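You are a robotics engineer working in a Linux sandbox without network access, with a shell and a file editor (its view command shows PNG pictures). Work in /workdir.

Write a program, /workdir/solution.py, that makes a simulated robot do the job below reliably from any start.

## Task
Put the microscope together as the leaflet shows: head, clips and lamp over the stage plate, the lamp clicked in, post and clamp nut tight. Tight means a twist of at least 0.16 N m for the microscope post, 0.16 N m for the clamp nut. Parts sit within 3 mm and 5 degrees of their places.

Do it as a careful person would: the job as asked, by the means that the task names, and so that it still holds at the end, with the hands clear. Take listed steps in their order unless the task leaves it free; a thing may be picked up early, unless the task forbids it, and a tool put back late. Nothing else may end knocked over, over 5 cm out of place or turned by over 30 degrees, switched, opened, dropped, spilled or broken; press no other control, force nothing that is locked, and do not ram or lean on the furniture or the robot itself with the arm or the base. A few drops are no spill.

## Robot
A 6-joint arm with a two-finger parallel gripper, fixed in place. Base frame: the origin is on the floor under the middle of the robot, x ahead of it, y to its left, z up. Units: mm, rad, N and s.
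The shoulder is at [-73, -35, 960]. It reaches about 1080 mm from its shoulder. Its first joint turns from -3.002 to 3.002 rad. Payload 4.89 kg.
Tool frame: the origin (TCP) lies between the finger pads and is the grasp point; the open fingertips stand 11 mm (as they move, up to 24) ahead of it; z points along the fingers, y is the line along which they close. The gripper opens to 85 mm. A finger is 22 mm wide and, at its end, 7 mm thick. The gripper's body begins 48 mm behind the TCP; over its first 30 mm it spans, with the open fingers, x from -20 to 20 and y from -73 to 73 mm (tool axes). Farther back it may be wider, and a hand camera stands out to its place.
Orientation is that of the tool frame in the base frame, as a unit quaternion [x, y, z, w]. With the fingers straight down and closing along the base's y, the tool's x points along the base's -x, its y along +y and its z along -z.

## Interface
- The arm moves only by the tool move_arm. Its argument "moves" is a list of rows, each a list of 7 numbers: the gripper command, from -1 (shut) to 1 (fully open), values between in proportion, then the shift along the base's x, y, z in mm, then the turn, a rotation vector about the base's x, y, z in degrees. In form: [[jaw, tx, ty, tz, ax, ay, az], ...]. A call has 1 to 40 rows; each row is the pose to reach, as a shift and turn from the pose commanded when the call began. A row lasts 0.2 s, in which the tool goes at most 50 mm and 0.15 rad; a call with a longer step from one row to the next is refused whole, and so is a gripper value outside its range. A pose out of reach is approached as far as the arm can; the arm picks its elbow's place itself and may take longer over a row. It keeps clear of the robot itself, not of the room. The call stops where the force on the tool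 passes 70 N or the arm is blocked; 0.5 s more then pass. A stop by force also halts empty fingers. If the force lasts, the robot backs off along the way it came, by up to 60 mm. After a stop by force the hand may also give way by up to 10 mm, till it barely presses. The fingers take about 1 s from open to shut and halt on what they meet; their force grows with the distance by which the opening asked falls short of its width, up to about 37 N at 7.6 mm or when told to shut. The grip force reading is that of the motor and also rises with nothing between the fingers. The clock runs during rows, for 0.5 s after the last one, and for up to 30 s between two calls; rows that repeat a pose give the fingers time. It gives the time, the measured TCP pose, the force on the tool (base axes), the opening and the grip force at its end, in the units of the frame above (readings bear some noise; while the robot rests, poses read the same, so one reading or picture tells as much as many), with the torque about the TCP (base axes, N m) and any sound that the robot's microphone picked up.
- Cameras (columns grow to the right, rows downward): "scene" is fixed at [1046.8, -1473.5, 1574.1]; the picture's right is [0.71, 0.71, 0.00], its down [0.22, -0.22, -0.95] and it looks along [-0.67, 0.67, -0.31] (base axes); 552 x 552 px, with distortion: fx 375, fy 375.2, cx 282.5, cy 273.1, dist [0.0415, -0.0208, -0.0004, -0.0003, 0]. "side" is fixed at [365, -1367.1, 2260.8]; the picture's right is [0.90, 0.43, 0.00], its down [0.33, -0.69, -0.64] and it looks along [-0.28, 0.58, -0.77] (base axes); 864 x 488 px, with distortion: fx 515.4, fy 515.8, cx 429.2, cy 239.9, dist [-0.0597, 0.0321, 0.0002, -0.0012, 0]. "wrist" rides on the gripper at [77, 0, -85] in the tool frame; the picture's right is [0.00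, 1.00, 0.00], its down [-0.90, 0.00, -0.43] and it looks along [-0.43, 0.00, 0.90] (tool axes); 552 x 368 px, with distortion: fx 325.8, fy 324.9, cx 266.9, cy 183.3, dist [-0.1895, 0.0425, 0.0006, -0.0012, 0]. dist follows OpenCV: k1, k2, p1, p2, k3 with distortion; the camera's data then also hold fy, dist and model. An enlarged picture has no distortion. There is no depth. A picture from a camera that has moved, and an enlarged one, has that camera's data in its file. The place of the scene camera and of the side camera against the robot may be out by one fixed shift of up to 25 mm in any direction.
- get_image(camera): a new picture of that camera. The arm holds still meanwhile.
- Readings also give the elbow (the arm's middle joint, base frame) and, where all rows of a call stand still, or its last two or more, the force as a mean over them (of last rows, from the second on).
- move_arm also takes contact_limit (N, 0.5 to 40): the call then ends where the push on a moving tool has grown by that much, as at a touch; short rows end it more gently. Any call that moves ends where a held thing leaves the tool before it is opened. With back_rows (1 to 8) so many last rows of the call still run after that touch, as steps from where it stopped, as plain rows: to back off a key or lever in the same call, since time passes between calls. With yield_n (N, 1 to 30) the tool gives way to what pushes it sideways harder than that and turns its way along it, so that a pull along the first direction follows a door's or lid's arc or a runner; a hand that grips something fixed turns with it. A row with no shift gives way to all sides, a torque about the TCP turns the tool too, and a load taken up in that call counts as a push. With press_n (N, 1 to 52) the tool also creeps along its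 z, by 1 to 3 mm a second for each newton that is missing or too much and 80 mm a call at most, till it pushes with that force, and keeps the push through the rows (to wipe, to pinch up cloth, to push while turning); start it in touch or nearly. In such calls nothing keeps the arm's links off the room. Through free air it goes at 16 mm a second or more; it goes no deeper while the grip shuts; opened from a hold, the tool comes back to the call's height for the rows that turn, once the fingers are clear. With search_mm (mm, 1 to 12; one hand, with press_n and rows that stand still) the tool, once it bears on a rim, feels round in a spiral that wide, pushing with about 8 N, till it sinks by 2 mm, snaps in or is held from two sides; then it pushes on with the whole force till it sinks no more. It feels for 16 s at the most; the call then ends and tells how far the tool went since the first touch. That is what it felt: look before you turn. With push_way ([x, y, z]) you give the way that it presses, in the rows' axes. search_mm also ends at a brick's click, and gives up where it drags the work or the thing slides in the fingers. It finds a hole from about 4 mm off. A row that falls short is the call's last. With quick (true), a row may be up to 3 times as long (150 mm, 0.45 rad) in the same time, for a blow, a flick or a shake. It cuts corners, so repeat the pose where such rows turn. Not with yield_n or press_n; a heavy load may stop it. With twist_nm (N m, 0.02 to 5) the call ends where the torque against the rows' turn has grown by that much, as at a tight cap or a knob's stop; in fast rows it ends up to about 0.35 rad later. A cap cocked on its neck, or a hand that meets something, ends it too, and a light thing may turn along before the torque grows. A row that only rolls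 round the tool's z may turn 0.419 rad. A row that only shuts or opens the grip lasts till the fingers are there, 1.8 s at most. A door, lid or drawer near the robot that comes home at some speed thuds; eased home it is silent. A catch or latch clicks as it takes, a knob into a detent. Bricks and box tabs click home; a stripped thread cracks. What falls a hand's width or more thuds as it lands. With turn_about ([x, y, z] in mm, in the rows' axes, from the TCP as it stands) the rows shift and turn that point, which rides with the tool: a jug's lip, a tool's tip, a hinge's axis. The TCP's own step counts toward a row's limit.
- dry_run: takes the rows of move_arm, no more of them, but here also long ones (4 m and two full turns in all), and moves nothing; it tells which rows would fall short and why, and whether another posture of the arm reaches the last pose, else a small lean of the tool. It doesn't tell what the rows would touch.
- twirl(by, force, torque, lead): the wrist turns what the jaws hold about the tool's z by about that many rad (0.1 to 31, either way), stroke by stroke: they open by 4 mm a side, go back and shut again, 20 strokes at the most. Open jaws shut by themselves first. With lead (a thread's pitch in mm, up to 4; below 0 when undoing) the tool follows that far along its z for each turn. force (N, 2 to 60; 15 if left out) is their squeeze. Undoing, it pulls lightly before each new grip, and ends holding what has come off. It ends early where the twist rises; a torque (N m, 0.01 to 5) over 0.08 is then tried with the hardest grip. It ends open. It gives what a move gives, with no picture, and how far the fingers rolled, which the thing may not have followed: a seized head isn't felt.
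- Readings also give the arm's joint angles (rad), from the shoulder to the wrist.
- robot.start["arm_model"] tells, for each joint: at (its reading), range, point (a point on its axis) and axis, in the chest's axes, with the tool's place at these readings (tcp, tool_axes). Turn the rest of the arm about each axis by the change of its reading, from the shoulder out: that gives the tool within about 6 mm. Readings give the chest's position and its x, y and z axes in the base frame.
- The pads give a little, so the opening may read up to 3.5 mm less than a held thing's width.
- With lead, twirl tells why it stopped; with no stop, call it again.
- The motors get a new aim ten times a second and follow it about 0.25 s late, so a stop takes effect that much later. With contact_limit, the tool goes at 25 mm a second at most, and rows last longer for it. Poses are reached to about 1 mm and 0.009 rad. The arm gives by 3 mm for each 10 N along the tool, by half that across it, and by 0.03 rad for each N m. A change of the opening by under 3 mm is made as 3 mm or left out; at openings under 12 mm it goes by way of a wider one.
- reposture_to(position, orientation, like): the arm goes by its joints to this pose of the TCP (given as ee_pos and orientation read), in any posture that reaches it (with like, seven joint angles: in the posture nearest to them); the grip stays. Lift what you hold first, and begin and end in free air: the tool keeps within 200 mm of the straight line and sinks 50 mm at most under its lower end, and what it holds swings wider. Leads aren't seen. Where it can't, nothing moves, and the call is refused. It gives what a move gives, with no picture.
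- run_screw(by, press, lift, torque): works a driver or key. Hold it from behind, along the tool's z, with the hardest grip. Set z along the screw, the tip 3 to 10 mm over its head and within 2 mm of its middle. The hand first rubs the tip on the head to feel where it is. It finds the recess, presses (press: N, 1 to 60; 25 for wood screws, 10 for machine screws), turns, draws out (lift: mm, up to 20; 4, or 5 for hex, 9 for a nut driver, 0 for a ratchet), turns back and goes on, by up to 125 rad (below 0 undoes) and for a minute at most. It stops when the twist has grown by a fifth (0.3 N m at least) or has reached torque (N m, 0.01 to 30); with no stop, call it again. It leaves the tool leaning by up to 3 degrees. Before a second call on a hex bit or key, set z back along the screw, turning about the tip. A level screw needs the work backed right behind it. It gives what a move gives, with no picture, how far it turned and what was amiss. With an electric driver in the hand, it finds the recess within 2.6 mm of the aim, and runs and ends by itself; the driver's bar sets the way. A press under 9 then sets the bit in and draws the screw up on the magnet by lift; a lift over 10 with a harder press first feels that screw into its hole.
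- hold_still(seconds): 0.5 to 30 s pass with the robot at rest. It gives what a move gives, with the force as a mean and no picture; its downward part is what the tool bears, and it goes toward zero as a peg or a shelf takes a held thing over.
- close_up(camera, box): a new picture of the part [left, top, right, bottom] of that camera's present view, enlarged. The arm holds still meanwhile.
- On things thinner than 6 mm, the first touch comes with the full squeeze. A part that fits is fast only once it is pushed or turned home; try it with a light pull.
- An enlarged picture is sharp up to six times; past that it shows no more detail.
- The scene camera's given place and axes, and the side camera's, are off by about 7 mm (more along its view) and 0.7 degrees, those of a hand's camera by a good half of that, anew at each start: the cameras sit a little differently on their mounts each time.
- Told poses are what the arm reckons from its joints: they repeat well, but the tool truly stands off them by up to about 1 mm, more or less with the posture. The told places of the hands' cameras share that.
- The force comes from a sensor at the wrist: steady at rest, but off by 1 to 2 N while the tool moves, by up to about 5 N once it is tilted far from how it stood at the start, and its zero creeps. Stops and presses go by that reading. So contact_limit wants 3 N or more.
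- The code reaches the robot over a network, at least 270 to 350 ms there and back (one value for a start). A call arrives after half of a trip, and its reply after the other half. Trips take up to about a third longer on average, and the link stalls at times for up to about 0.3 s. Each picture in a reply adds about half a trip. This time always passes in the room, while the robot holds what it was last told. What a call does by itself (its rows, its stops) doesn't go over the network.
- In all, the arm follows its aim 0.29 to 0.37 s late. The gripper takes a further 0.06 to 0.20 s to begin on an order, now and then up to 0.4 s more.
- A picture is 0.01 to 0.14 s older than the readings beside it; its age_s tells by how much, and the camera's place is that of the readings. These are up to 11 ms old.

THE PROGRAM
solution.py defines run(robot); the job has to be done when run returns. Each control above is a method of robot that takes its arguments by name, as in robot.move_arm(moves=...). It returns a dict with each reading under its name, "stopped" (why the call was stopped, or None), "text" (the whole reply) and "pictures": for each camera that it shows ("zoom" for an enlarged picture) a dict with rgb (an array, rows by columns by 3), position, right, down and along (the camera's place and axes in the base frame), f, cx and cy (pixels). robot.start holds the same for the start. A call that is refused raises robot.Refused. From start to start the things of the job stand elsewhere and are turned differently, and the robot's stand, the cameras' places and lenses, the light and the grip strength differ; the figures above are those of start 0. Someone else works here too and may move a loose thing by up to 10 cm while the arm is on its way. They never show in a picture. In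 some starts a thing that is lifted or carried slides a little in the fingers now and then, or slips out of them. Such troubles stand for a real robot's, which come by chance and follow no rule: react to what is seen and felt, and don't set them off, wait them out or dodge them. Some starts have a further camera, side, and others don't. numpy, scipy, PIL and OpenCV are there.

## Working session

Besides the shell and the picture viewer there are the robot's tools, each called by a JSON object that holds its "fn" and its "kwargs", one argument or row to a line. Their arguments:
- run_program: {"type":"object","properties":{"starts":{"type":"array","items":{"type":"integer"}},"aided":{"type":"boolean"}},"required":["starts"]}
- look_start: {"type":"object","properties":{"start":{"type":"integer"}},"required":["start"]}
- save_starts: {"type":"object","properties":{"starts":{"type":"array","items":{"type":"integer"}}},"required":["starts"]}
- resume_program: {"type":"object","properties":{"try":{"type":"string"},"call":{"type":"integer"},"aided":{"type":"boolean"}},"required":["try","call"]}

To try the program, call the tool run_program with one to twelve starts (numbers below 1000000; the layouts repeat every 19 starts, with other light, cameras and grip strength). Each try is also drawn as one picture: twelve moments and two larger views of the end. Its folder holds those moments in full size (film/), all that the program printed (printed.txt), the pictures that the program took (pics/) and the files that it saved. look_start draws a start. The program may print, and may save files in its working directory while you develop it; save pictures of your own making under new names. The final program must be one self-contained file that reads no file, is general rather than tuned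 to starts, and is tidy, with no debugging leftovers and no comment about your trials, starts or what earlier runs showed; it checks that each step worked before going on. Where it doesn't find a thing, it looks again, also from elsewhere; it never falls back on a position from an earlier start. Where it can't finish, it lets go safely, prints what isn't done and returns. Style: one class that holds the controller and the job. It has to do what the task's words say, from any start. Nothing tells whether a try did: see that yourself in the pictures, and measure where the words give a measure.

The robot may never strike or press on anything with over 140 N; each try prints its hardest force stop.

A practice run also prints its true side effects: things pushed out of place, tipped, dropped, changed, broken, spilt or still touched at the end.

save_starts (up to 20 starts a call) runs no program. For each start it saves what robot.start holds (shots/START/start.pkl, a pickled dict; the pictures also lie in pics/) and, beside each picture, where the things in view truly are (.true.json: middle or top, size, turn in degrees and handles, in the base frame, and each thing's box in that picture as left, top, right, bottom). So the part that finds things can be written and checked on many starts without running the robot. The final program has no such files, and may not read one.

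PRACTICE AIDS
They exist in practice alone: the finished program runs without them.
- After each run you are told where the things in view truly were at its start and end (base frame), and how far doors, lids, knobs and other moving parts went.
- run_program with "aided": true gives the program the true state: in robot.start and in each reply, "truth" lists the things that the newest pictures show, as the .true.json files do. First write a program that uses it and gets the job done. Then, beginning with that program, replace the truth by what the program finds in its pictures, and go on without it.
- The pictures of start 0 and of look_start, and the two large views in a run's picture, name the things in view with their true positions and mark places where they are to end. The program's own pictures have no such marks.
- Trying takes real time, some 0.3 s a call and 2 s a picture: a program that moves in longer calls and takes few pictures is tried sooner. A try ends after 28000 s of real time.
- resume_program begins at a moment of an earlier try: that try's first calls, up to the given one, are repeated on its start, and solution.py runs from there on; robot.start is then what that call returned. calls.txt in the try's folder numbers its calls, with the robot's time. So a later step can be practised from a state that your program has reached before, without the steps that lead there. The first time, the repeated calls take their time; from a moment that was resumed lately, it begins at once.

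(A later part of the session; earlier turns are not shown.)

View /workdir/pics/m1.png

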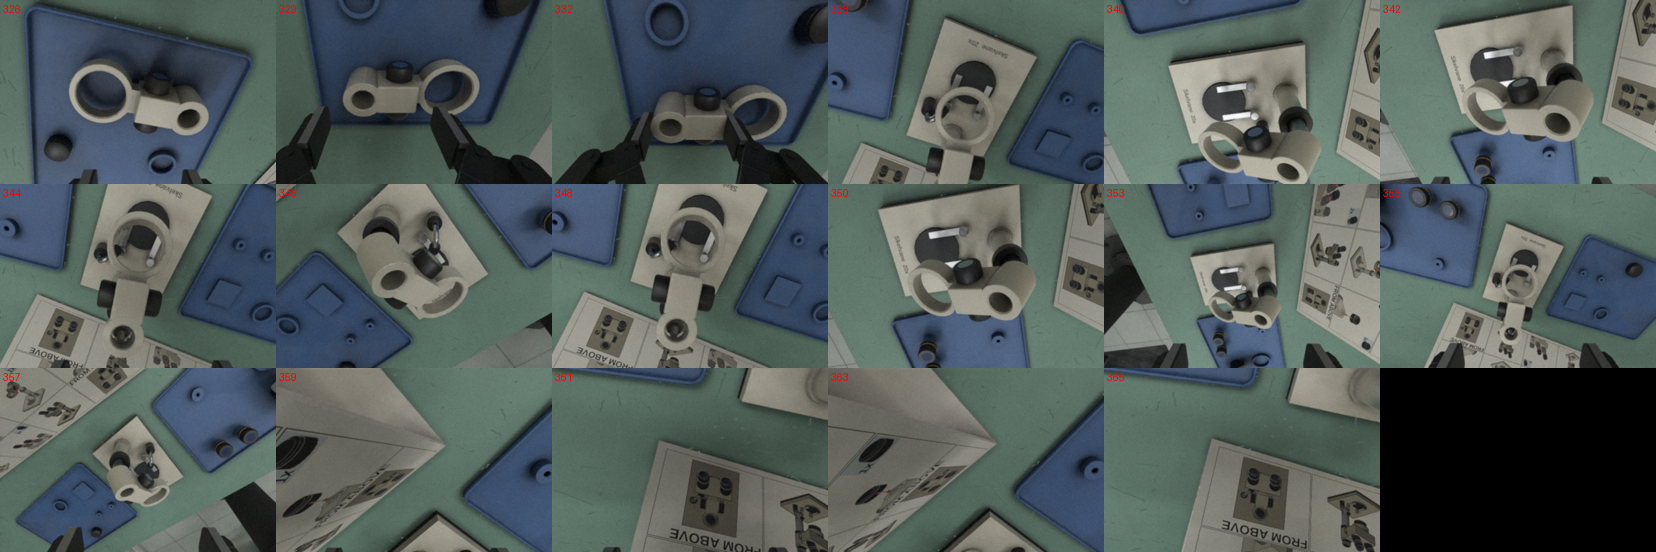

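View /workdir/pics/m2.png

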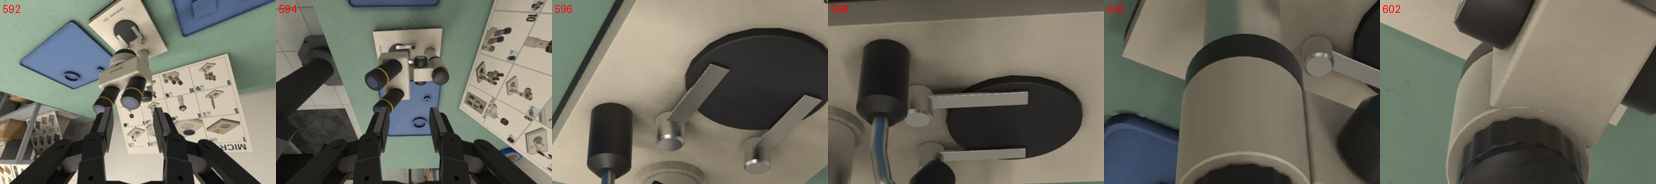

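```bash
cd /workdir/dev; wc -l *.py | tail -30; cmp /workdir/solution.py bak11/solution.py && echo same; cat ctl_3.py
```

```text
    28 f4.py
    34 f5.py
    17 fails.py
    18 final.py
   334 geo.py
     6 guard.py
    13 mont.py
    67 p1.py
   217 parts.py
     4 r0.py
     8 r1.py
    30 r10.py
    24 r11.py
    21 r12.py
    25 r13.py
    14 r2.py
    10 r3.py
    17 r4.py
    10 r5.py
    14 r6.py
    19 r7.py
     2 r7a.py
    10 r8.py
     1 r8a.py
     5 r9.py
     1 st.py
    45 t.py
    52 tools.py
    11 vw.py
  5361 total
same

    def cloud(self, name):
        return apply(self.things[name], CLOUDS[kind_of(name)])

    def middle(self, name):
        return apply(self.things[name], MIDDLES[kind_of(name)])

    def shapes_near(self, centre, radius, without=()):
        return [s for name, T in self.things.items() if name not in without and name not in TRAYS
                and np.linalg.norm(self.cloud(name) - centre, axis=1).min() < radius
                for s in placed(SHAPES[kind_of(name)], T)]

    def covered(self, view, names):
        """The pixels of a view that these things take up."""
        height, width = view['image'].shape[:2]
        mask = np.zeros((height, width), bool)
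        for name in names:
            u, v = np.round(project(view, self.cloud(name))).astype(int).T
            inside = (u >= 0) & (u < width) & (v >= 0) & (v < height)
            mask[v[inside], u[inside]] = True
        return ndimage.binary_dilation(mask, iterations=int(2 * view['f'] / (view['T'][2, 3] - self.floor)) + 1)

    def classify(self, view, name, spread):
        """Marks how dark, light or colourless the picture is within spread mm of each pixel; known parts stay open."""
        image = view['image'] / self.white
        grey = image.mean(axis=2)
        stage = ['plate'] if 'plate' in self.fitted and name != 'plate' else []
        bare_foot = self.covered(view, ['foot']) & (grey > 0.55) & (image[..., 2] < 0.95 * image[..., 0])
        bare_stage = self.covered(view, stage) & (grey < 0.5)
        tint = (image[..., 1] - image[..., 0]) / (grey + 0.05)
        plain = np.clip((0.125 - tint) / 0.06, 0, 1) * ~(bare_foot | bare_stage)
        dark = plain * np.clip((0.66 - grey) / 0.15, 0, 1)
        alike = 0.65 * (bare_foot if name in ('arm', 'head') else bare_stage * (kind_of(name) not in ('clip', 'post')))
        px = view['f'] / (view['T'][2, 3] - self.floor)
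        maps = {OTHER: np.maximum(alike, ndimage.grey_closing(plain, int(20 * px))), CHROME: plain, STRAY_DARK: dark,
                DARK: dark + alike * bare_stage, LIGHT: alike * bare_foot + plain * np.clip((grey - 0.32) / 0.12, 0, 1)}
        known = self.covered(view, [other for other in self.things if other in STEPS and other not in [name] + stage])
        known[[0, -1]] = known[:, [0, -1]] = True
        spread = max(3, int(spread * px) | 1)
        view['classes'] = {colour: np.where(known, np.nan, ndimage.maximum_filter(value, spread)).astype(np.float32)
                           for colour, value in maps.items()}

    def refine(self, name, T, views, reaches=(3, 2, 1.2, 0.7, 0.4, 0.3)):
        """Fits a part's pose to the views; returns it and the share of its outline seen (0 if it can't lie there)."""
        kind = kind_of(name)
        others = self.shapes_near(apply(T, MIDDLES[kind]), 110, [name])
        on_floor = abs(T[2, 2]) > 0.9998 and T[2, 3] < self.floor + 14
        tilt = 10 if kind in ('clip', 'lamp') else 0.2 if on_floor else 5
        slack, axes = (5, 5, 4, tilt, tilt, 10), np.eye(3)
        if kind == 'clip' and abs(T[2, 2]) < 0.02:
            slack, axes = (5, 5, 5, 10, 0.2, 10), T[:3, :3]
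        T, support = fit(SHAPES[kind], T, views, others, reaches, slack, axes, pivot=MIDDLES[kind])[:2]
        x, y, z = apply(inv(self.things['foot']) @ T, CLOUDS[kind]).T
        sunk = np.mean((z < -27) | (z < -7) & (np.abs(x) < 57) & (np.abs(y) < 82))
        return T, support * (sunk < 0.1)

    def areas_at(self, views, centre, size):
        """The levels on which a part near centre may lie: the bench or a tray, and the foot."""
        foot = self.things['foot']
        levels = [self.floor + 3]
        if np.all(np.abs(apply(inv(foot), centre)[:2]) < np.array([60, 85]) + size / 2):
            levels.append(self.floor + 22)
        return [(views, pose([*centre[:2], z], foot[:3, :3]), (size, size)) for z in levels]

    def recognise(self, name, areas, rests):
        """Searches areas (views, pose, size) for a part in these rests; returns its likeliest pose and a score."""
        kind, rough = kind_of(name), rests is not RESTS[kind_of(name)]
        guesses = []
        for views, area, size in areas:
            for view in views:
                self.classify(view, name, SPREAD * rough)
            guesses += [(*guess, views) for guess in sweep(views, SHAPES[kind], rests, area, size)
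                        if apply(inv(self.things['foot']), guess[1][:3, 3])[1] < LEAFLET_DISTANCE - 10]
        best, tried = (None, 0.0), []
        for colours, T, views in sorted(guesses, key=lambda guess: -guess[0]):
            if len(tried) == (40 if rough else 12) or colours < best[1]:
                break
            if not any(np.all(np.less(apart(kind, T, U), (6, 12 if rough else 25))) for U in tried):
                tried.append(T)
                if rough:
                    T = self.refine(name, T, views, (7, 5, 4))[0]
                T, edges = self.refine(name, T, views)
                if colours * edges > best[1]:
                    best = (T, colours * edges)
        return best

    def strays(self, name, views, area, size):
        """The likeliest places on the area where the classified views agree on something that is no known part."""
        x, y = np.meshgrid(*[np.arange(-size / 2, size / 2, 2.0)] * 2)
        layers = []
        for height in (8, 14, 22):
            points = apply(area, np.dstack([x, y, np.full(x.shape, height)]))
            seen = np.array([sample(view['classes'][CHROME], project(view, points)) for view in views])
            layers.append(np.where(np.isfinite(seen).sum(axis=0) > 1, np.fmin.reduce(seen), 0))
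        radius = RADII[kind_of(name)]
        solid = ndimage.uniform_filter(layers, (1, 5, 5)).max(axis=0)
        bulk = ndimage.gaussian_filter(solid, radius / 6)
        u, v, _ = np.moveaxis(apply(inv(self.things['foot']), points), 2, 0)
        possible = (v < LEAFLET_DISTANCE - 10) & ((np.abs(u) > 72) | (np.abs(v) > 97))
        alone = ndimage.uniform_filter(solid, int(radius) + 25) < 0.25
        peaks = (bulk == ndimage.maximum_filter(bulk, int(radius))) & (ndimage.maximum_filter(solid, 9) > 0.6)
        return points[peaks & possible & alone][np.argsort(-bulk[peaks & possible & alone])[:2]]

    # ---------------------------------------------------------------- keeping track of the parts

    def goal(self, name):
        base, place, _ = STEPS[name]
        allowance = ARM_DRAG * (name == 'arm' and 'nut' not in self.fastened)
        return self.things[base] @ place @ pose(R=rot(Z, allowance))

    def engaged(self, name):
        """Whether a part is on or in its seat, though perhaps not yet home."""
        base, _, depth = STEPS[name]
        if base not in self.things:
            return False
        T = inv(self.goal(name)) @ self.things[name]
        return np.hypot(*T[:2, 3]) < 5 and -4 < T[2, 3] < depth + 4 and T[2, 2] > 0.96

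    def bears(self, name):
        """Whether a later part has been fitted onto this one."""
        return not self.fitted.isdisjoint(BORNE.get(name, ()))

    def locked(self, name):
        """Whether a part must no longer be lifted, as the whole stand would come with it."""
        return name in self.fastened or self.bears(name)

    def loose(self):
        return [name for name in self.things if name in STEPS and name not in self.fitted and not self.engaged(name)]

    def seated(self, name):
        """Whether a part is down in its seat, whichever way it points."""
        T = inv(self.goal(name)) @ self.things[name]
        leeway = 1 + 0.2 * self.corrections[name]
        aside, slope = (1.8, 2.8) if name == 'plate' and 'clip 1' not in self.fitted else (5, 9)
        errors = np.hypot(*T[:2, 3]) / aside, abs(T[2, 3]) / 2.3, tilt_of(T) / slope
        return self.engaged(name) and max(errors) < leeway

    def askew(self, name):
        """The turn in degrees about the upright that would make a part point the right way."""
        return np.degrees(turn_between(self.things[name], self.goal(name))[2])

    def sits(self, name):
        """Whether a part is seated, fastened if it has to be, and points the right way."""
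        if not self.seated(name) or name in FASTENED and name not in self.fastened:
            return False
        limit = {'arm': 0.9 + 0.5 * ('head' in self.fitted) + 0.5 * self.bears('head'),
                 'head': 2 + self.bears('head'), 'lamp': 2 + 1.5 * ('post' in self.fitted)}.get(name, 2)
        return kind_of(name) in ROUND or abs(self.askew(name)) < limit * (1 + 0.3 * self.corrections[name])

    def measure(self, name):
        """Fits a part's pose to new pictures from close by; False if it is not where it was taken to be."""
        kind, start, engaged = kind_of(name), self.things[name], name in self.fitted or self.engaged(name)
        views = self.views[name] = self.look(self.cloud(name), 2, 220, [name])
        best = self.refine(name, start, views)

        def consider(T, *reaches):
            nonlocal best
            if T is not None:
                T, support = self.refine(name, T, views, *reaches)
                best = (T, support) if support > best[1] + 0.02 else best

        if engaged:
            goal = self.goal(name)
            consider(pose(goal[:3, 3], swing(start[:3, 2], goal[:3, 2]) @ start[:3, :3]), (1.2, 0.7, 0.4, 0.3))
            start = pose([*goal[:2, 3], start[2, 3]], start[:3, :3])
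        for turn in sorted(range(-180, 180, 3), key=abs)[1:] if engaged and kind not in ROUND else ():
            if best[1] > (0.75 if abs(turn) < 10 else 0.6):
                break
            consider(start @ pose(R=rot(Z, turn)))
        if best[1] < (0.5 if engaged else 0.8):
            consider(self.recognise(name, self.areas_at(views, self.middle(name), 48), RESTS[kind])[0])
        least, sure = (0.48, 0.52) if engaged else SUPPORTS.get(kind, (0.48, 0.65))
        if best[1] < (0.7 if self.failed_grips and not engaged else sure):
            views += self.look(apply(pose(self.middle(name)), [[-50, -50, -10], [50, 50, 20]]), 3, 260, [name])
            best = self.refine(name, best[0], views)
            for rests in (RESTS[kind], any_rests(kind)):
                consider(self.recognise(name, self.areas_at(views[2:], self.middle(name), 64), rests)[0])
        if kind == 'nut' and not engaged and tilt_of(best[0]) < 10:
            overturned = best[0] @ pose(16.5 * Z, rot(X, 180))
            if fit(NUT_HOLE, overturned, views, reaches=(1.2, 0.6), slack=(1, 1, 1, 0.1, 0.1, 0.1))[1] > 0.25:
                best = (self.refine(name, overturned, views)[0], best[1])
        self.note('measure', name, best[1], best[0])
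        if best[1] < least:
            return False
        if name == 'head':
            self.shift(name, best[0])
        self.things[name] = best[0]
        return True

    def lose(self, name, last_seen):
        self.last_seen[name] = last_seen
        self.fitted.discard(name)
        del self.things[name]

    def found_at(self, name, guess):
        """Whether a close look shows a missing part at or near the pose guessed."""
        self.things[name] = guess
        with contextlib.suppress(Trouble):
            if self.measure(name):
                return True
        del self.things[name]
        return False

    def locate(self, name):
        """Finds a part's exact pose; if it is gone, searches from its last place outward."""
        if name in self.things:
            if self.measure(name):
                return
            if self.locked(name):
                raise Trouble('it cannot be made out', weight=4)
            self.lose(name, self.middle(name))
        kind, foot = kind_of(name), self.things['foot']
        near = self.last_seen.get(name, foot[:3, 3])
        base, _, depth = STEPS[name]
        if name != 'plate' and base in self.fitted | {'foot'}:
            goal = self.goal(name)
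            if np.linalg.norm(near - goal[:3, 3]) < RADII[kind] + depth + 30 and self.found_at(name, goal):
                return
        tiles = apply(foot, list(itertools.product((0, -230, 230, -460, 460), (40, -110), [0])))
        for centre in [near] + sorted(tiles, key=lambda tile: np.linalg.norm(tile - near)):
            area = pose([*centre[:2], self.floor], foot[:3, :3])
            try:
                views = self.look(apply(area, [[-120, -110, 0], [120, 110, 40]]), 3, 420)
            except Trouble:
                continue
            T, score = self.recognise(name, self.areas_at(views, centre, 280), RESTS[kind])
            self.note('search', name, score, T)
            spots = [pose([*spot[:2], self.floor + 3]) @ RESTS[kind][0] for spot in self.strays(name, views, area, 280)]
            if any(self.found_at(name, guess) for guess in [T] * bool(score > 0.13) + spots):
                return
        raise Trouble('it cannot be found', weight=3)

    def review(self, name):
        """Looks whether the loose parts round this one are still in their places, and finds those that aren't."""
        near = [other for other in self.loose()
                if other != name and np.linalg.norm(self.middle(other) - self.middle(name)) < 200]
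        if near:
            views = self.look(np.vstack([self.cloud(other) for other in near]), 1, 380, near)
            for other in near:
                T, support = self.refine(other, self.things[other], views, (2, 1.2, 0.7))
                if support < 0.4 or apart(kind_of(other), T, self.things[other])[0] > 6:
                    self.note('review', other, support, T)
                    self.locate(other)

    def inspect(self):
        """Looks over the assembly from several sides; a part that seems out of place counts as not done."""
        assembly = self.done + ['foot']
        views = self.look(np.vstack([self.cloud(name) for name in assembly]), 4, 280, assembly)
        self.check_foot(views)
        for name in [name for name in self.done if name not in self.doubtful]:
            T, support = self.refine(name, self.things[name], views)
            self.note('inspect', name, support, T)
            before, self.things[name] = self.things[name], T
            if support < 0.62 or not self.sits(name):
                self.done.remove(name)
            self.things[name] = before

    def shift(self, base, T):
        """Takes T as the pose of base, and lets the parts fitted to it go along."""
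        change = T @ inv(self.things[base])
        self.things[base] = T
        for name in self.fitted:
            if STEPS[name][0] == base:
                self.shift(name, change @ self.things[name])

    def base_stands(self, base):
        """Looks past the held part whether what it goes onto is still in its place."""
        view = self.picture(self.middle(base), RADII[base] + 10)
        view['hand'] += placed(SHAPES[kind_of(self.held)], self.tool @ self.grasp)
        others = self.shapes_near(self.things[base][:3, 3], 150, [base, self.held])
        T, support = max((fit(SHAPES[base], self.things[base], [view], others, (*wide, 2.5, 1.6, 1, 0.6, 0.4, 0.3),
                              (3, 3, 0.05, 0.02, 0.02, 2))[:2] for wide in ((), (7, 5, 4))), key=lambda found: found[1])
        self.note('base', base, support, T)
        if support > 0.6 and apart(base, T, self.things[base])[0] > 2.5:
            self.shift(base, T)
        return support > 0.35

    def check_foot(self, views=None):
        """Looks whether the foot still stands in its place, and finds it again if it does not."""
        others = self.shapes_near(self.middle('foot'), 150, ['foot'])
        views = views or self.look(self.cloud('foot'), 2, 380, self.done + ['foot'])
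        self.jolted = False
        guesses = [self.things['foot']] + [T for T in map(self.foot_in, views) if T is not None]
        for guess in guesses:
            guess = pose([*guess[:2, 3], self.floor + 22], guess[:3, :3])
            T, support = fit(SHAPES['foot'], guess, views, others, reaches=(8, 5, 3, 2, 1, 0.5),
                             slack=(9, 9, 0.05, 0.01, 0.01, 5))[:2]
            self.note('foot', 'foot', support, T)
            if support > 0.6:
                if np.any(np.greater(apart('foot', T, self.things['foot']), (1.0, 0.6))):
                    self.shift('foot', T)
                return
```

```bash
cd /workdir/dev; cat ctl_5.py
```

```text
    # ---------------------------------------------------------------- handling

    def portrait(self, kind, T):
        return self.picture(apply(T, MIDDLES[kind]), RADII[kind] + 8)

    def in_hand(self, enough):
        """The held part's pose in the tool as a picture shows it, and how much of its outline was seen."""
        kind = kind_of(self.held)
        view = self.portrait(kind, self.tool @ self.grasp)
        pads = pose((tip(self.width) - 6) * Z)
        sag = -self.tool[2, :3] * [1, 0, 1]
        others = self.shapes_near(self.tool[:3, 3], 130, [self.held])
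        best = (self.grasp, -1.0)
        for slide, turn in itertools.product((0, 4, 8, 13, -4, 19), (0, 10, -10, 22, -22, 40, -40)):
            guess = self.tool @ pose(slide * sag) @ pads @ pose(R=rot(Y, turn)) @ inv(pads) @ self.grasp
            T, support = fit(SHAPES[kind], guess, [view], others, slack=(3, 0.3, 3, 0.7, 7, 2), axes=self.tool[:3, :3],
                             pivot=apply(inv(self.grasp), pads[:3, 3]), wobble=0.01)[:2]
            if support > best[1] + 0.03:
                best = (inv(self.tool) @ T, support)
            if best[1] > enough:
                break
        return best

    def check_grasp(self):
        """Looks whether the held part has slid in the fingers, and allows for that."""
        before, support_before = self.seen_grasp
        now, support = self.in_hand(support_before - 0.12)
        distance, angle = apart(kind_of(self.held), now, before)
        self.note('grasp', self.held, support, now, before)
        if support < 0.3:
            raise Trouble('it does not lie in the fingers as it should')
        if distance > 1.2 or angle > 2.5:
            self.grasp, self.seen_grasp = now @ inv(before) @ self.grasp, (now, support)

    def pick(self, move):
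        """Grips a part, after a last look at it from just before the fingers."""
        name, kind = move['name'], kind_of(move['name'])
        self.set_jaws(move['width'] + 2 * move['take_play'])
        start = self.backed(move['take'] @ move['G'])
        self.travel(start)
        view = self.portrait(kind, move['take'])
        T, support = self.refine(name, move['take'], [view], (1.5, 1, 0.6, 0.4))
        self.note('before', name, support, T)
        blockers = self.shapes_near(self.middle(name), 110, [name])
        in_sight = np.mean(cast(blockers, view['T'][:3, 3], self.cloud(name)[::10])[0] > 0.99) > 0.6
        if in_sight and (support < 0.4 or apart(kind, T, move['take'])[0] > 4.5):
            raise Trouble('it has been moved')
        T = self.refine(name, move['take'], self.views[name] + [view], (1, 0.6, 0.4, 0.3))[0]
        grip = pose(apply(T, MIDDLES[kind]) - apply(move['take'], MIDDLES[kind])) @ move['take'] @ move['G']
        self.move(grip, step=10, contact_limit=6)
        self.note('down', name, 0, self.tool, grip)
        if np.linalg.norm(self.tool[:3, 3] - grip[:3, 3]) > 2.5:
            self.move(start, step=10)
            raise Trouble('the fingers met something on their way to it')
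        self.set_jaws(0)
        least = move['width'] - 4 if move['firm'] else 0.25 * move['width']
        if not least < self.width < move['width'] + (2 if move['aim'] == 'goal' else 5):
            self.release(move['width'] + 2 * move['take_play'])
            raise Trouble('the fingers did not close on it as they should')
        self.held, self.held_width, self.free_force = name, self.width, self.force
        self.grasp = pose(-Y * (inv(self.tool) @ grip)[1, 3]) @ inv(self.tool) @ T
        self.seen_grasp = self.in_hand(0.55)
        self.note('shut', name, self.seen_grasp[1], self.seen_grasp[0], self.grasp)
        if self.seen_grasp[1] < 0.5 or np.any(np.greater(apart(kind, self.seen_grasp[0], self.grasp), (2.5, 4))):
            self.seen_grasp = (self.grasp, 0.7)

    def lift(self, axis, height):
        """Draws the held part along axis; one that is stuck is let go where it was."""
        start = self.tool
        if not self.move(pose(height * axis) @ start, step=6, contact_limit=20):
            self.move(start, step=6)
            self.release(self.width + 8)
            raise Trouble('it does not come free')

    def release(self, width):
        """Takes the load off what is held, opens to this width and backs away."""
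        if self.held:
            self.move(pose(0.2 * (self.force - self.free_force)) @ self.tool, settle=1)
            self.shift(self.held, self.tool @ self.grasp)
            self.held = None
        self.set_jaws(width)
        self.move(self.backed(self.tool), step=12)

    def left(self, place, axis):
        """How far the held part still is above this place."""
        return ((self.tool @ self.grasp)[:3, 3] - place[:3, 3]) @ axis

    def lower(self, place, axis, depth, short=0.0, base=None):
        """Brings the held part over place and down along axis till it is no more than short above it."""
        if base:
            in_base = inv(self.things[base]) @ place
        self.travel(pose((depth + 20) * axis) @ place @ inv(self.grasp))
        for search in (3, 5, 7):
            self.check_grasp()
            if base:
                if not self.base_stands(base):
                    raise Trouble(f'the {base} has been moved')
                place = self.things[base] @ in_base
            self.free_force = self.force
            end = place @ inv(self.grasp)
            way = self.between(self.tool, pose((depth + 14) * axis) @ end, 5)
            self.follow(way + self.between(way[-1], pose(-(1 if base else 4) * axis) @ end, 5), contact_limit=5)
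            self.note('touch', self.held, self.left(place, axis), self.tool @ self.grasp, place)
            for way_in in (dict(seconds=7), dict(search_mm=search)):
                if depth and self.left(place, axis) > short + (1.8 if short else 3):
                    self.jolted = True
                    self.press(axis, 8, **way_in)
                    self.note('felt', self.held, self.left(place, axis), self.tool @ self.grasp, place)
            if self.left(place, axis) < short + (3 if depth else 6):
                return
            self.lift(axis, depth + 20 - self.left(place, axis))
        raise Trouble('it does not go into its place')

    def straighten(self, name):
        """Turns the held part in its seat till it points the right way; the head takes the arm round with it."""
        T = self.things[name] = self.tool @ self.grasp
        end = about(T[:3, 3], self.askew(name)) @ self.tool
        if name == 'head' and abs(error := self.askew('arm')) > 1:
            post, play = self.things['arm'][:3, 3], np.copysign(TUBE_PLAY if self.bears(name) else HEAD_PLAY, error)
            self.move(about(post, error + play) @ about(T[:3, 3], -play) @ end, step=1, turn=0.015)
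            end, self.things['arm'] = about(post, error) @ end, about(post, error) @ self.things['arm']
        self.move(end, step=1, turn=0.015)
        self.note('turned', self.held, 0, self.tool @ self.grasp, self.goal(name))

    def brush(self, name):
        """Turns a seated clip by dragging its leaf with the shut fingertips."""
        T, error = self.things[name], self.askew(name)
        motion = about(T[:3, 3], error + np.copysign(LEAF_PLAY, error))
        self.set_jaws(0)
        above = pose(8 * Z) @ self.fingertips_on(apply(T, LEAF), motion)
        self.travel(self.backed(above))
        if self.move(above, step=10, contact_limit=5):
            self.move(pose(-12 * Z) @ above, step=1, contact_limit=3)
            self.note('brush', name, 0, self.tool, pose(-8 * Z) @ above)
            self.move(motion @ self.tool, step=1, turn=0.03, press_n=3, push_way=[0, 0, -1])
            self.note('brushed', name, 0, self.tool, motion @ pose(-8 * Z) @ above)
            self.things[name], self.jolted = about(T[:3, 3], error) @ T, True
            self.move(pose(8 * Z) @ self.tool, step=4)
        self.move(self.backed(self.tool), step=12)

    def click_in(self):
        for force in (26, 36):
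            if 'lamp' not in self.fastened:
                self.press(Z, force)
                self.note('pressed', 'lamp', self.left(self.goal('lamp'), Z), self.tool @ self.grasp, self.goal('lamp'))

    def tighten(self, aim, width):
        """Turns what is between the jaws on in small steps, with the hardest grip; returns the highest twist felt."""
        zero, twist = self.reply['wrist_torque'][2], 0.0
        self.set_jaws(0)
        for count in range(26):
            self.move(self.tool @ pose(R=rot(Z, 2.7)), turn=0.03, settle=1)
            twist = max(twist, self.reply['wrist_torque'][2] - zero)
            self.note('twist', self.held, self.reply['wrist_torque'][2] - zero, None)
            if twist > aim or count > 7 and twist < SNUG:
                break
        self.set_jaws(width)
        return twist

    def spin(self, by, attempt=0):
        """Twirls what is between the jaws down its thread with a light grip; True once it is snug."""
        squeeze, twist = 12 + 4 * attempt, SNUG + 0.025 * attempt
        self.command(self.robot.twirl, by=min(by, 31), force=squeeze, torque=twist, lead=PITCH)
        self.jaw = self.width / 42.5 - 1
        self.note('twirl', 'thread', 0, None)
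        return 'torque asked' in self.reply['text']

    def run_nut_down(self, centred, width):
        """Spins the nut nearly home and eases it on, so that it doesn't jerk the arm round; True once it is snug."""
        left = NUT_RUN
        for _ in range(6):
            if self.spin(left):
                return True
            left -= abs(self.reply['fingers rolled'])
            if left < 0.2:
                break
        self.move(pose(self.tool[:3, 3], centred[:3, :3] @ rot(Z, -50)))
        self.set_jaws(0)
        snug = not self.move(self.tool @ pose(R=rot(Z, 120)), turn=0.04, twist_nm=SNUG)
        self.set_jaws(width)
        self.note('twirl', 'eased', snug, None)
        return snug

    def screw_in(self, name, width):
        """Spins a part that stands on its thread down with a light grip, and then tightens it."""
        T = self.things[name] = self.tool @ self.grasp
        self.held = None
        centred = pose([*T[:2, 3], self.tool[2, 3]], swing(self.tool[:3, 2], -Z) @ self.tool[:3, :3])
        if np.linalg.norm((centred - self.tool)[:3, 3]) > 2 or self.tool[2, 2] > -np.cos(np.radians(2)):
            self.set_jaws(width)
            self.move(centred, step=3)
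        snug, attempt = name == 'nut' and self.run_nut_down(centred, width), 0
        for _ in range(9):
            if snug or self.spin(31, attempt):
                self.move(pose(self.tool[:3, 3], centred[:3, :3]))
                if self.tighten(TIGHT[name], width) > ENOUGH:
                    self.fastened.add(name)
                    break
                snug, attempt = False, attempt + 1
        self.things[name] = pose([*T[:2, 3], self.goal(name)[2, 3]], self.goal(name)[:3, :3])

    def flip(self, start):
        """Rights a clip that hangs leaf down in the fingers by drawing the leaf's tip over the tray."""
        self.travel(pose(12 * Z) @ start @ inv(self.grasp))
        self.check_grasp()
        knob = 6 * Z
        flat = start[:3, :3] @ rot(X, -FLIP_ANGLE)
        first = start @ inv(self.grasp)
        upright = turn_between(pose(), pose(R=swing(first[:3, 2], -Z)))
        stops = [first]
        for angle in np.linspace(FLIP_ANGLE, 16, 18):
            height = -((CLOUDS['clip'] - knob) @ rot(X, angle).T)[:, 2].min()
            drawn = 56 * (np.cos(np.radians(angle)) - np.cos(np.radians(FLIP_ANGLE)))
            centre = np.r_[(apply(start, knob) + drawn * flat[:, 1])[:2], self.floor + 3.5 + height]
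            R = rotvec(upright * np.clip((48 - angle) / 28, 0, 1)) @ first[:3, :3]
            stops.append(pose(centre, R) @ pose(-apply(self.grasp, knob)))
        self.free_force = self.force
        way = [T for a, b in zip([self.tool] + stops, stops) for T in self.between(a, b, 5, 0.07)]
        self.follow(way, contact_limit=18)
        self.note('flipped', self.held, 0, self.tool, stops[-1])
        self.grasp = inv(self.tool) @ pose(centre, flat @ rot(X, 16)) @ pose(-knob)

    # ---------------------------------------------------------------- the job

    def carry(self, move, engaged):
        """Lifts the part just gripped and brings it to where the move puts it."""
        name, aim = move['name'], move['aim']
        base, _, depth = STEPS[name]
        self.lift(self.goal(name)[:3, 2] if engaged else Z, depth + 10 if engaged else 18)
        if aim == 'goal':
            place = pose(-PLATE_DROP * Z * (name == 'plate')) @ move['put']
            self.lower(place, place[:3, 2], depth, SHORT.get(name, 0), base)
        elif aim == 'flip':
            self.flip(move['put'])
        else:
            self.lower(move['put'], Z, depth * (aim == 'holder'))

    def advance(self, wanted):
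        """Makes the next move toward fitting a part; returns the name of the part that was handled."""
        if kind_of(wanted) == 'clip' and 'lamp' in self.fitted and self.seated(wanted):
            self.brush(wanted)
            return wanted
        if wanted == 'arm' and 'head' in self.fitted:
            wanted = 'head'
            self.locate(wanted)
        move = self.plan(wanted, pose(PLATE_DROP * Z * (wanted == 'plate')) @ self.goal(wanted))
        name = move['name']
        engaged = self.engaged(name)
        in_seat = self.locked(name) or move['aim'] == 'goal' and (engaged if name in FASTENED else self.seated(name))
        width = move['width'] + 2 * move['put_play']
        self.note('plan', move)
        try:
            self.pick(move)
            if not in_seat:
                self.carry(move, engaged)
            elif name not in SCREWED:
                self.straighten(name)
        except Trouble:
            self.failed_grips.append(move['take'] @ move['G'])
            self.put_back(move, in_seat)
            raise
        try:
            if name == 'lamp' and in_seat:
                self.click_in()
            elif name in SCREWED and move['aim'] == 'goal':
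                self.screw_in(name, width)
        finally:
            self.release(width)
        return name

    def set_down(self):
        """Lowers what is held till something bears it."""
        self.free_force = self.force
        self.move(pose(-Z * (self.tool[2, 3] - self.floor)) @ self.tool, step=5, contact_limit=5)

    def put_back(self, move, in_seat):
        """Sets what is still held down where it was taken from, or failing that below the hand."""
        if self.held and not in_seat:
            with contextlib.suppress(Trouble):
                self.travel(pose(35 * Z) @ move['take'] @ inv(self.grasp))
            if self.held:
                self.set_down()
        if self.held:
            self.release(move['width'] + 2 * move['take_play'])

    def install(self, name):
        """Works on one step of the leaflet till pictures show it done; returns the counts of moves and mishaps."""
        moves = mishaps = 0
        self.failed_grips = []
        reviewed = name not in self.things or self.engaged(name)
        while moves < 14 and mishaps < 10:
            try:
                if not reviewed:
                    reviewed = True
                    self.review(name)
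                if self.jolted:
                    self.check_foot()
                self.locate(name)
                if self.sits(name):
                    return moves, mishaps
                if not self.engaged(name):
                    self.fitted.discard(name)
                elif name in self.fastened or name not in FASTENED:
                    self.corrections[name] = min(3, self.corrections[name] + 1)
                if self.bears(name) and not self.seated(name):
                    raise Trouble('it seems out of its seat, but another part is on it', weight=4)
                if STEPS[name][0] != 'foot':
                    self.measure(STEPS[name][0])
                handled = self.advance(name)
                moves += 1
                if handled != name:
                    self.locate(handled)
            except Trouble as trouble:
                print(f'{name}: {trouble}')
                self.jolted = True
                mishaps += trouble.weight
        raise Trouble(f'the {name} could not be fitted')

    def find_work(self):
        for _ in range(3):
            foot = self.search_foot()
            if foot is not None:
                self.things['foot'] = foot
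                if self.calibrate():
                    self.survey()
                    return
                self.camera_error = pose()
        raise Trouble('the microscope foot cannot be found')

    def assemble(self):
        """Takes the leaflet's steps in their order, and goes back to any that an inspection calls into doubt."""
        for _ in range(4 * len(STEPS)):
            name = next((name for name in STEPS if name not in self.done), None)
            if name is None:
                return
            self.note('step', name)
            try:
                moves, mishaps = self.install(name)
            except Trouble:
                if name not in self.fitted and not self.locked(name):
                    raise
                self.doubtful.append(name)
                moves = mishaps = 0
            self.done.append(name)
            self.fitted.add(name)
            if moves and name in ('nut', 'head') and 'arm' in self.done:
                self.done.remove('arm')
            if mishaps or moves and (name in CHECKPOINTS or 'head' in self.fitted and name != 'eyepiece 1'):
                self.inspect()
        raise Trouble('the parts do not stay in their places')

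    def run(self):
        try:
            if not self.things:
                self.find_work()
            self.assemble()
        except Trouble as trouble:
            print(f'Stopped: {trouble}.')
        with contextlib.suppress(Trouble):
            if self.held:
                self.set_down()
                self.release(self.width + 12)
            self.move(self.raised(self.tool, self.floor + 350))
        undone = [name for name in STEPS if name not in self.done or name in self.doubtful]
        print(f'Not done: {", ".join(undone)}.' if undone else 'The microscope is assembled.')
```

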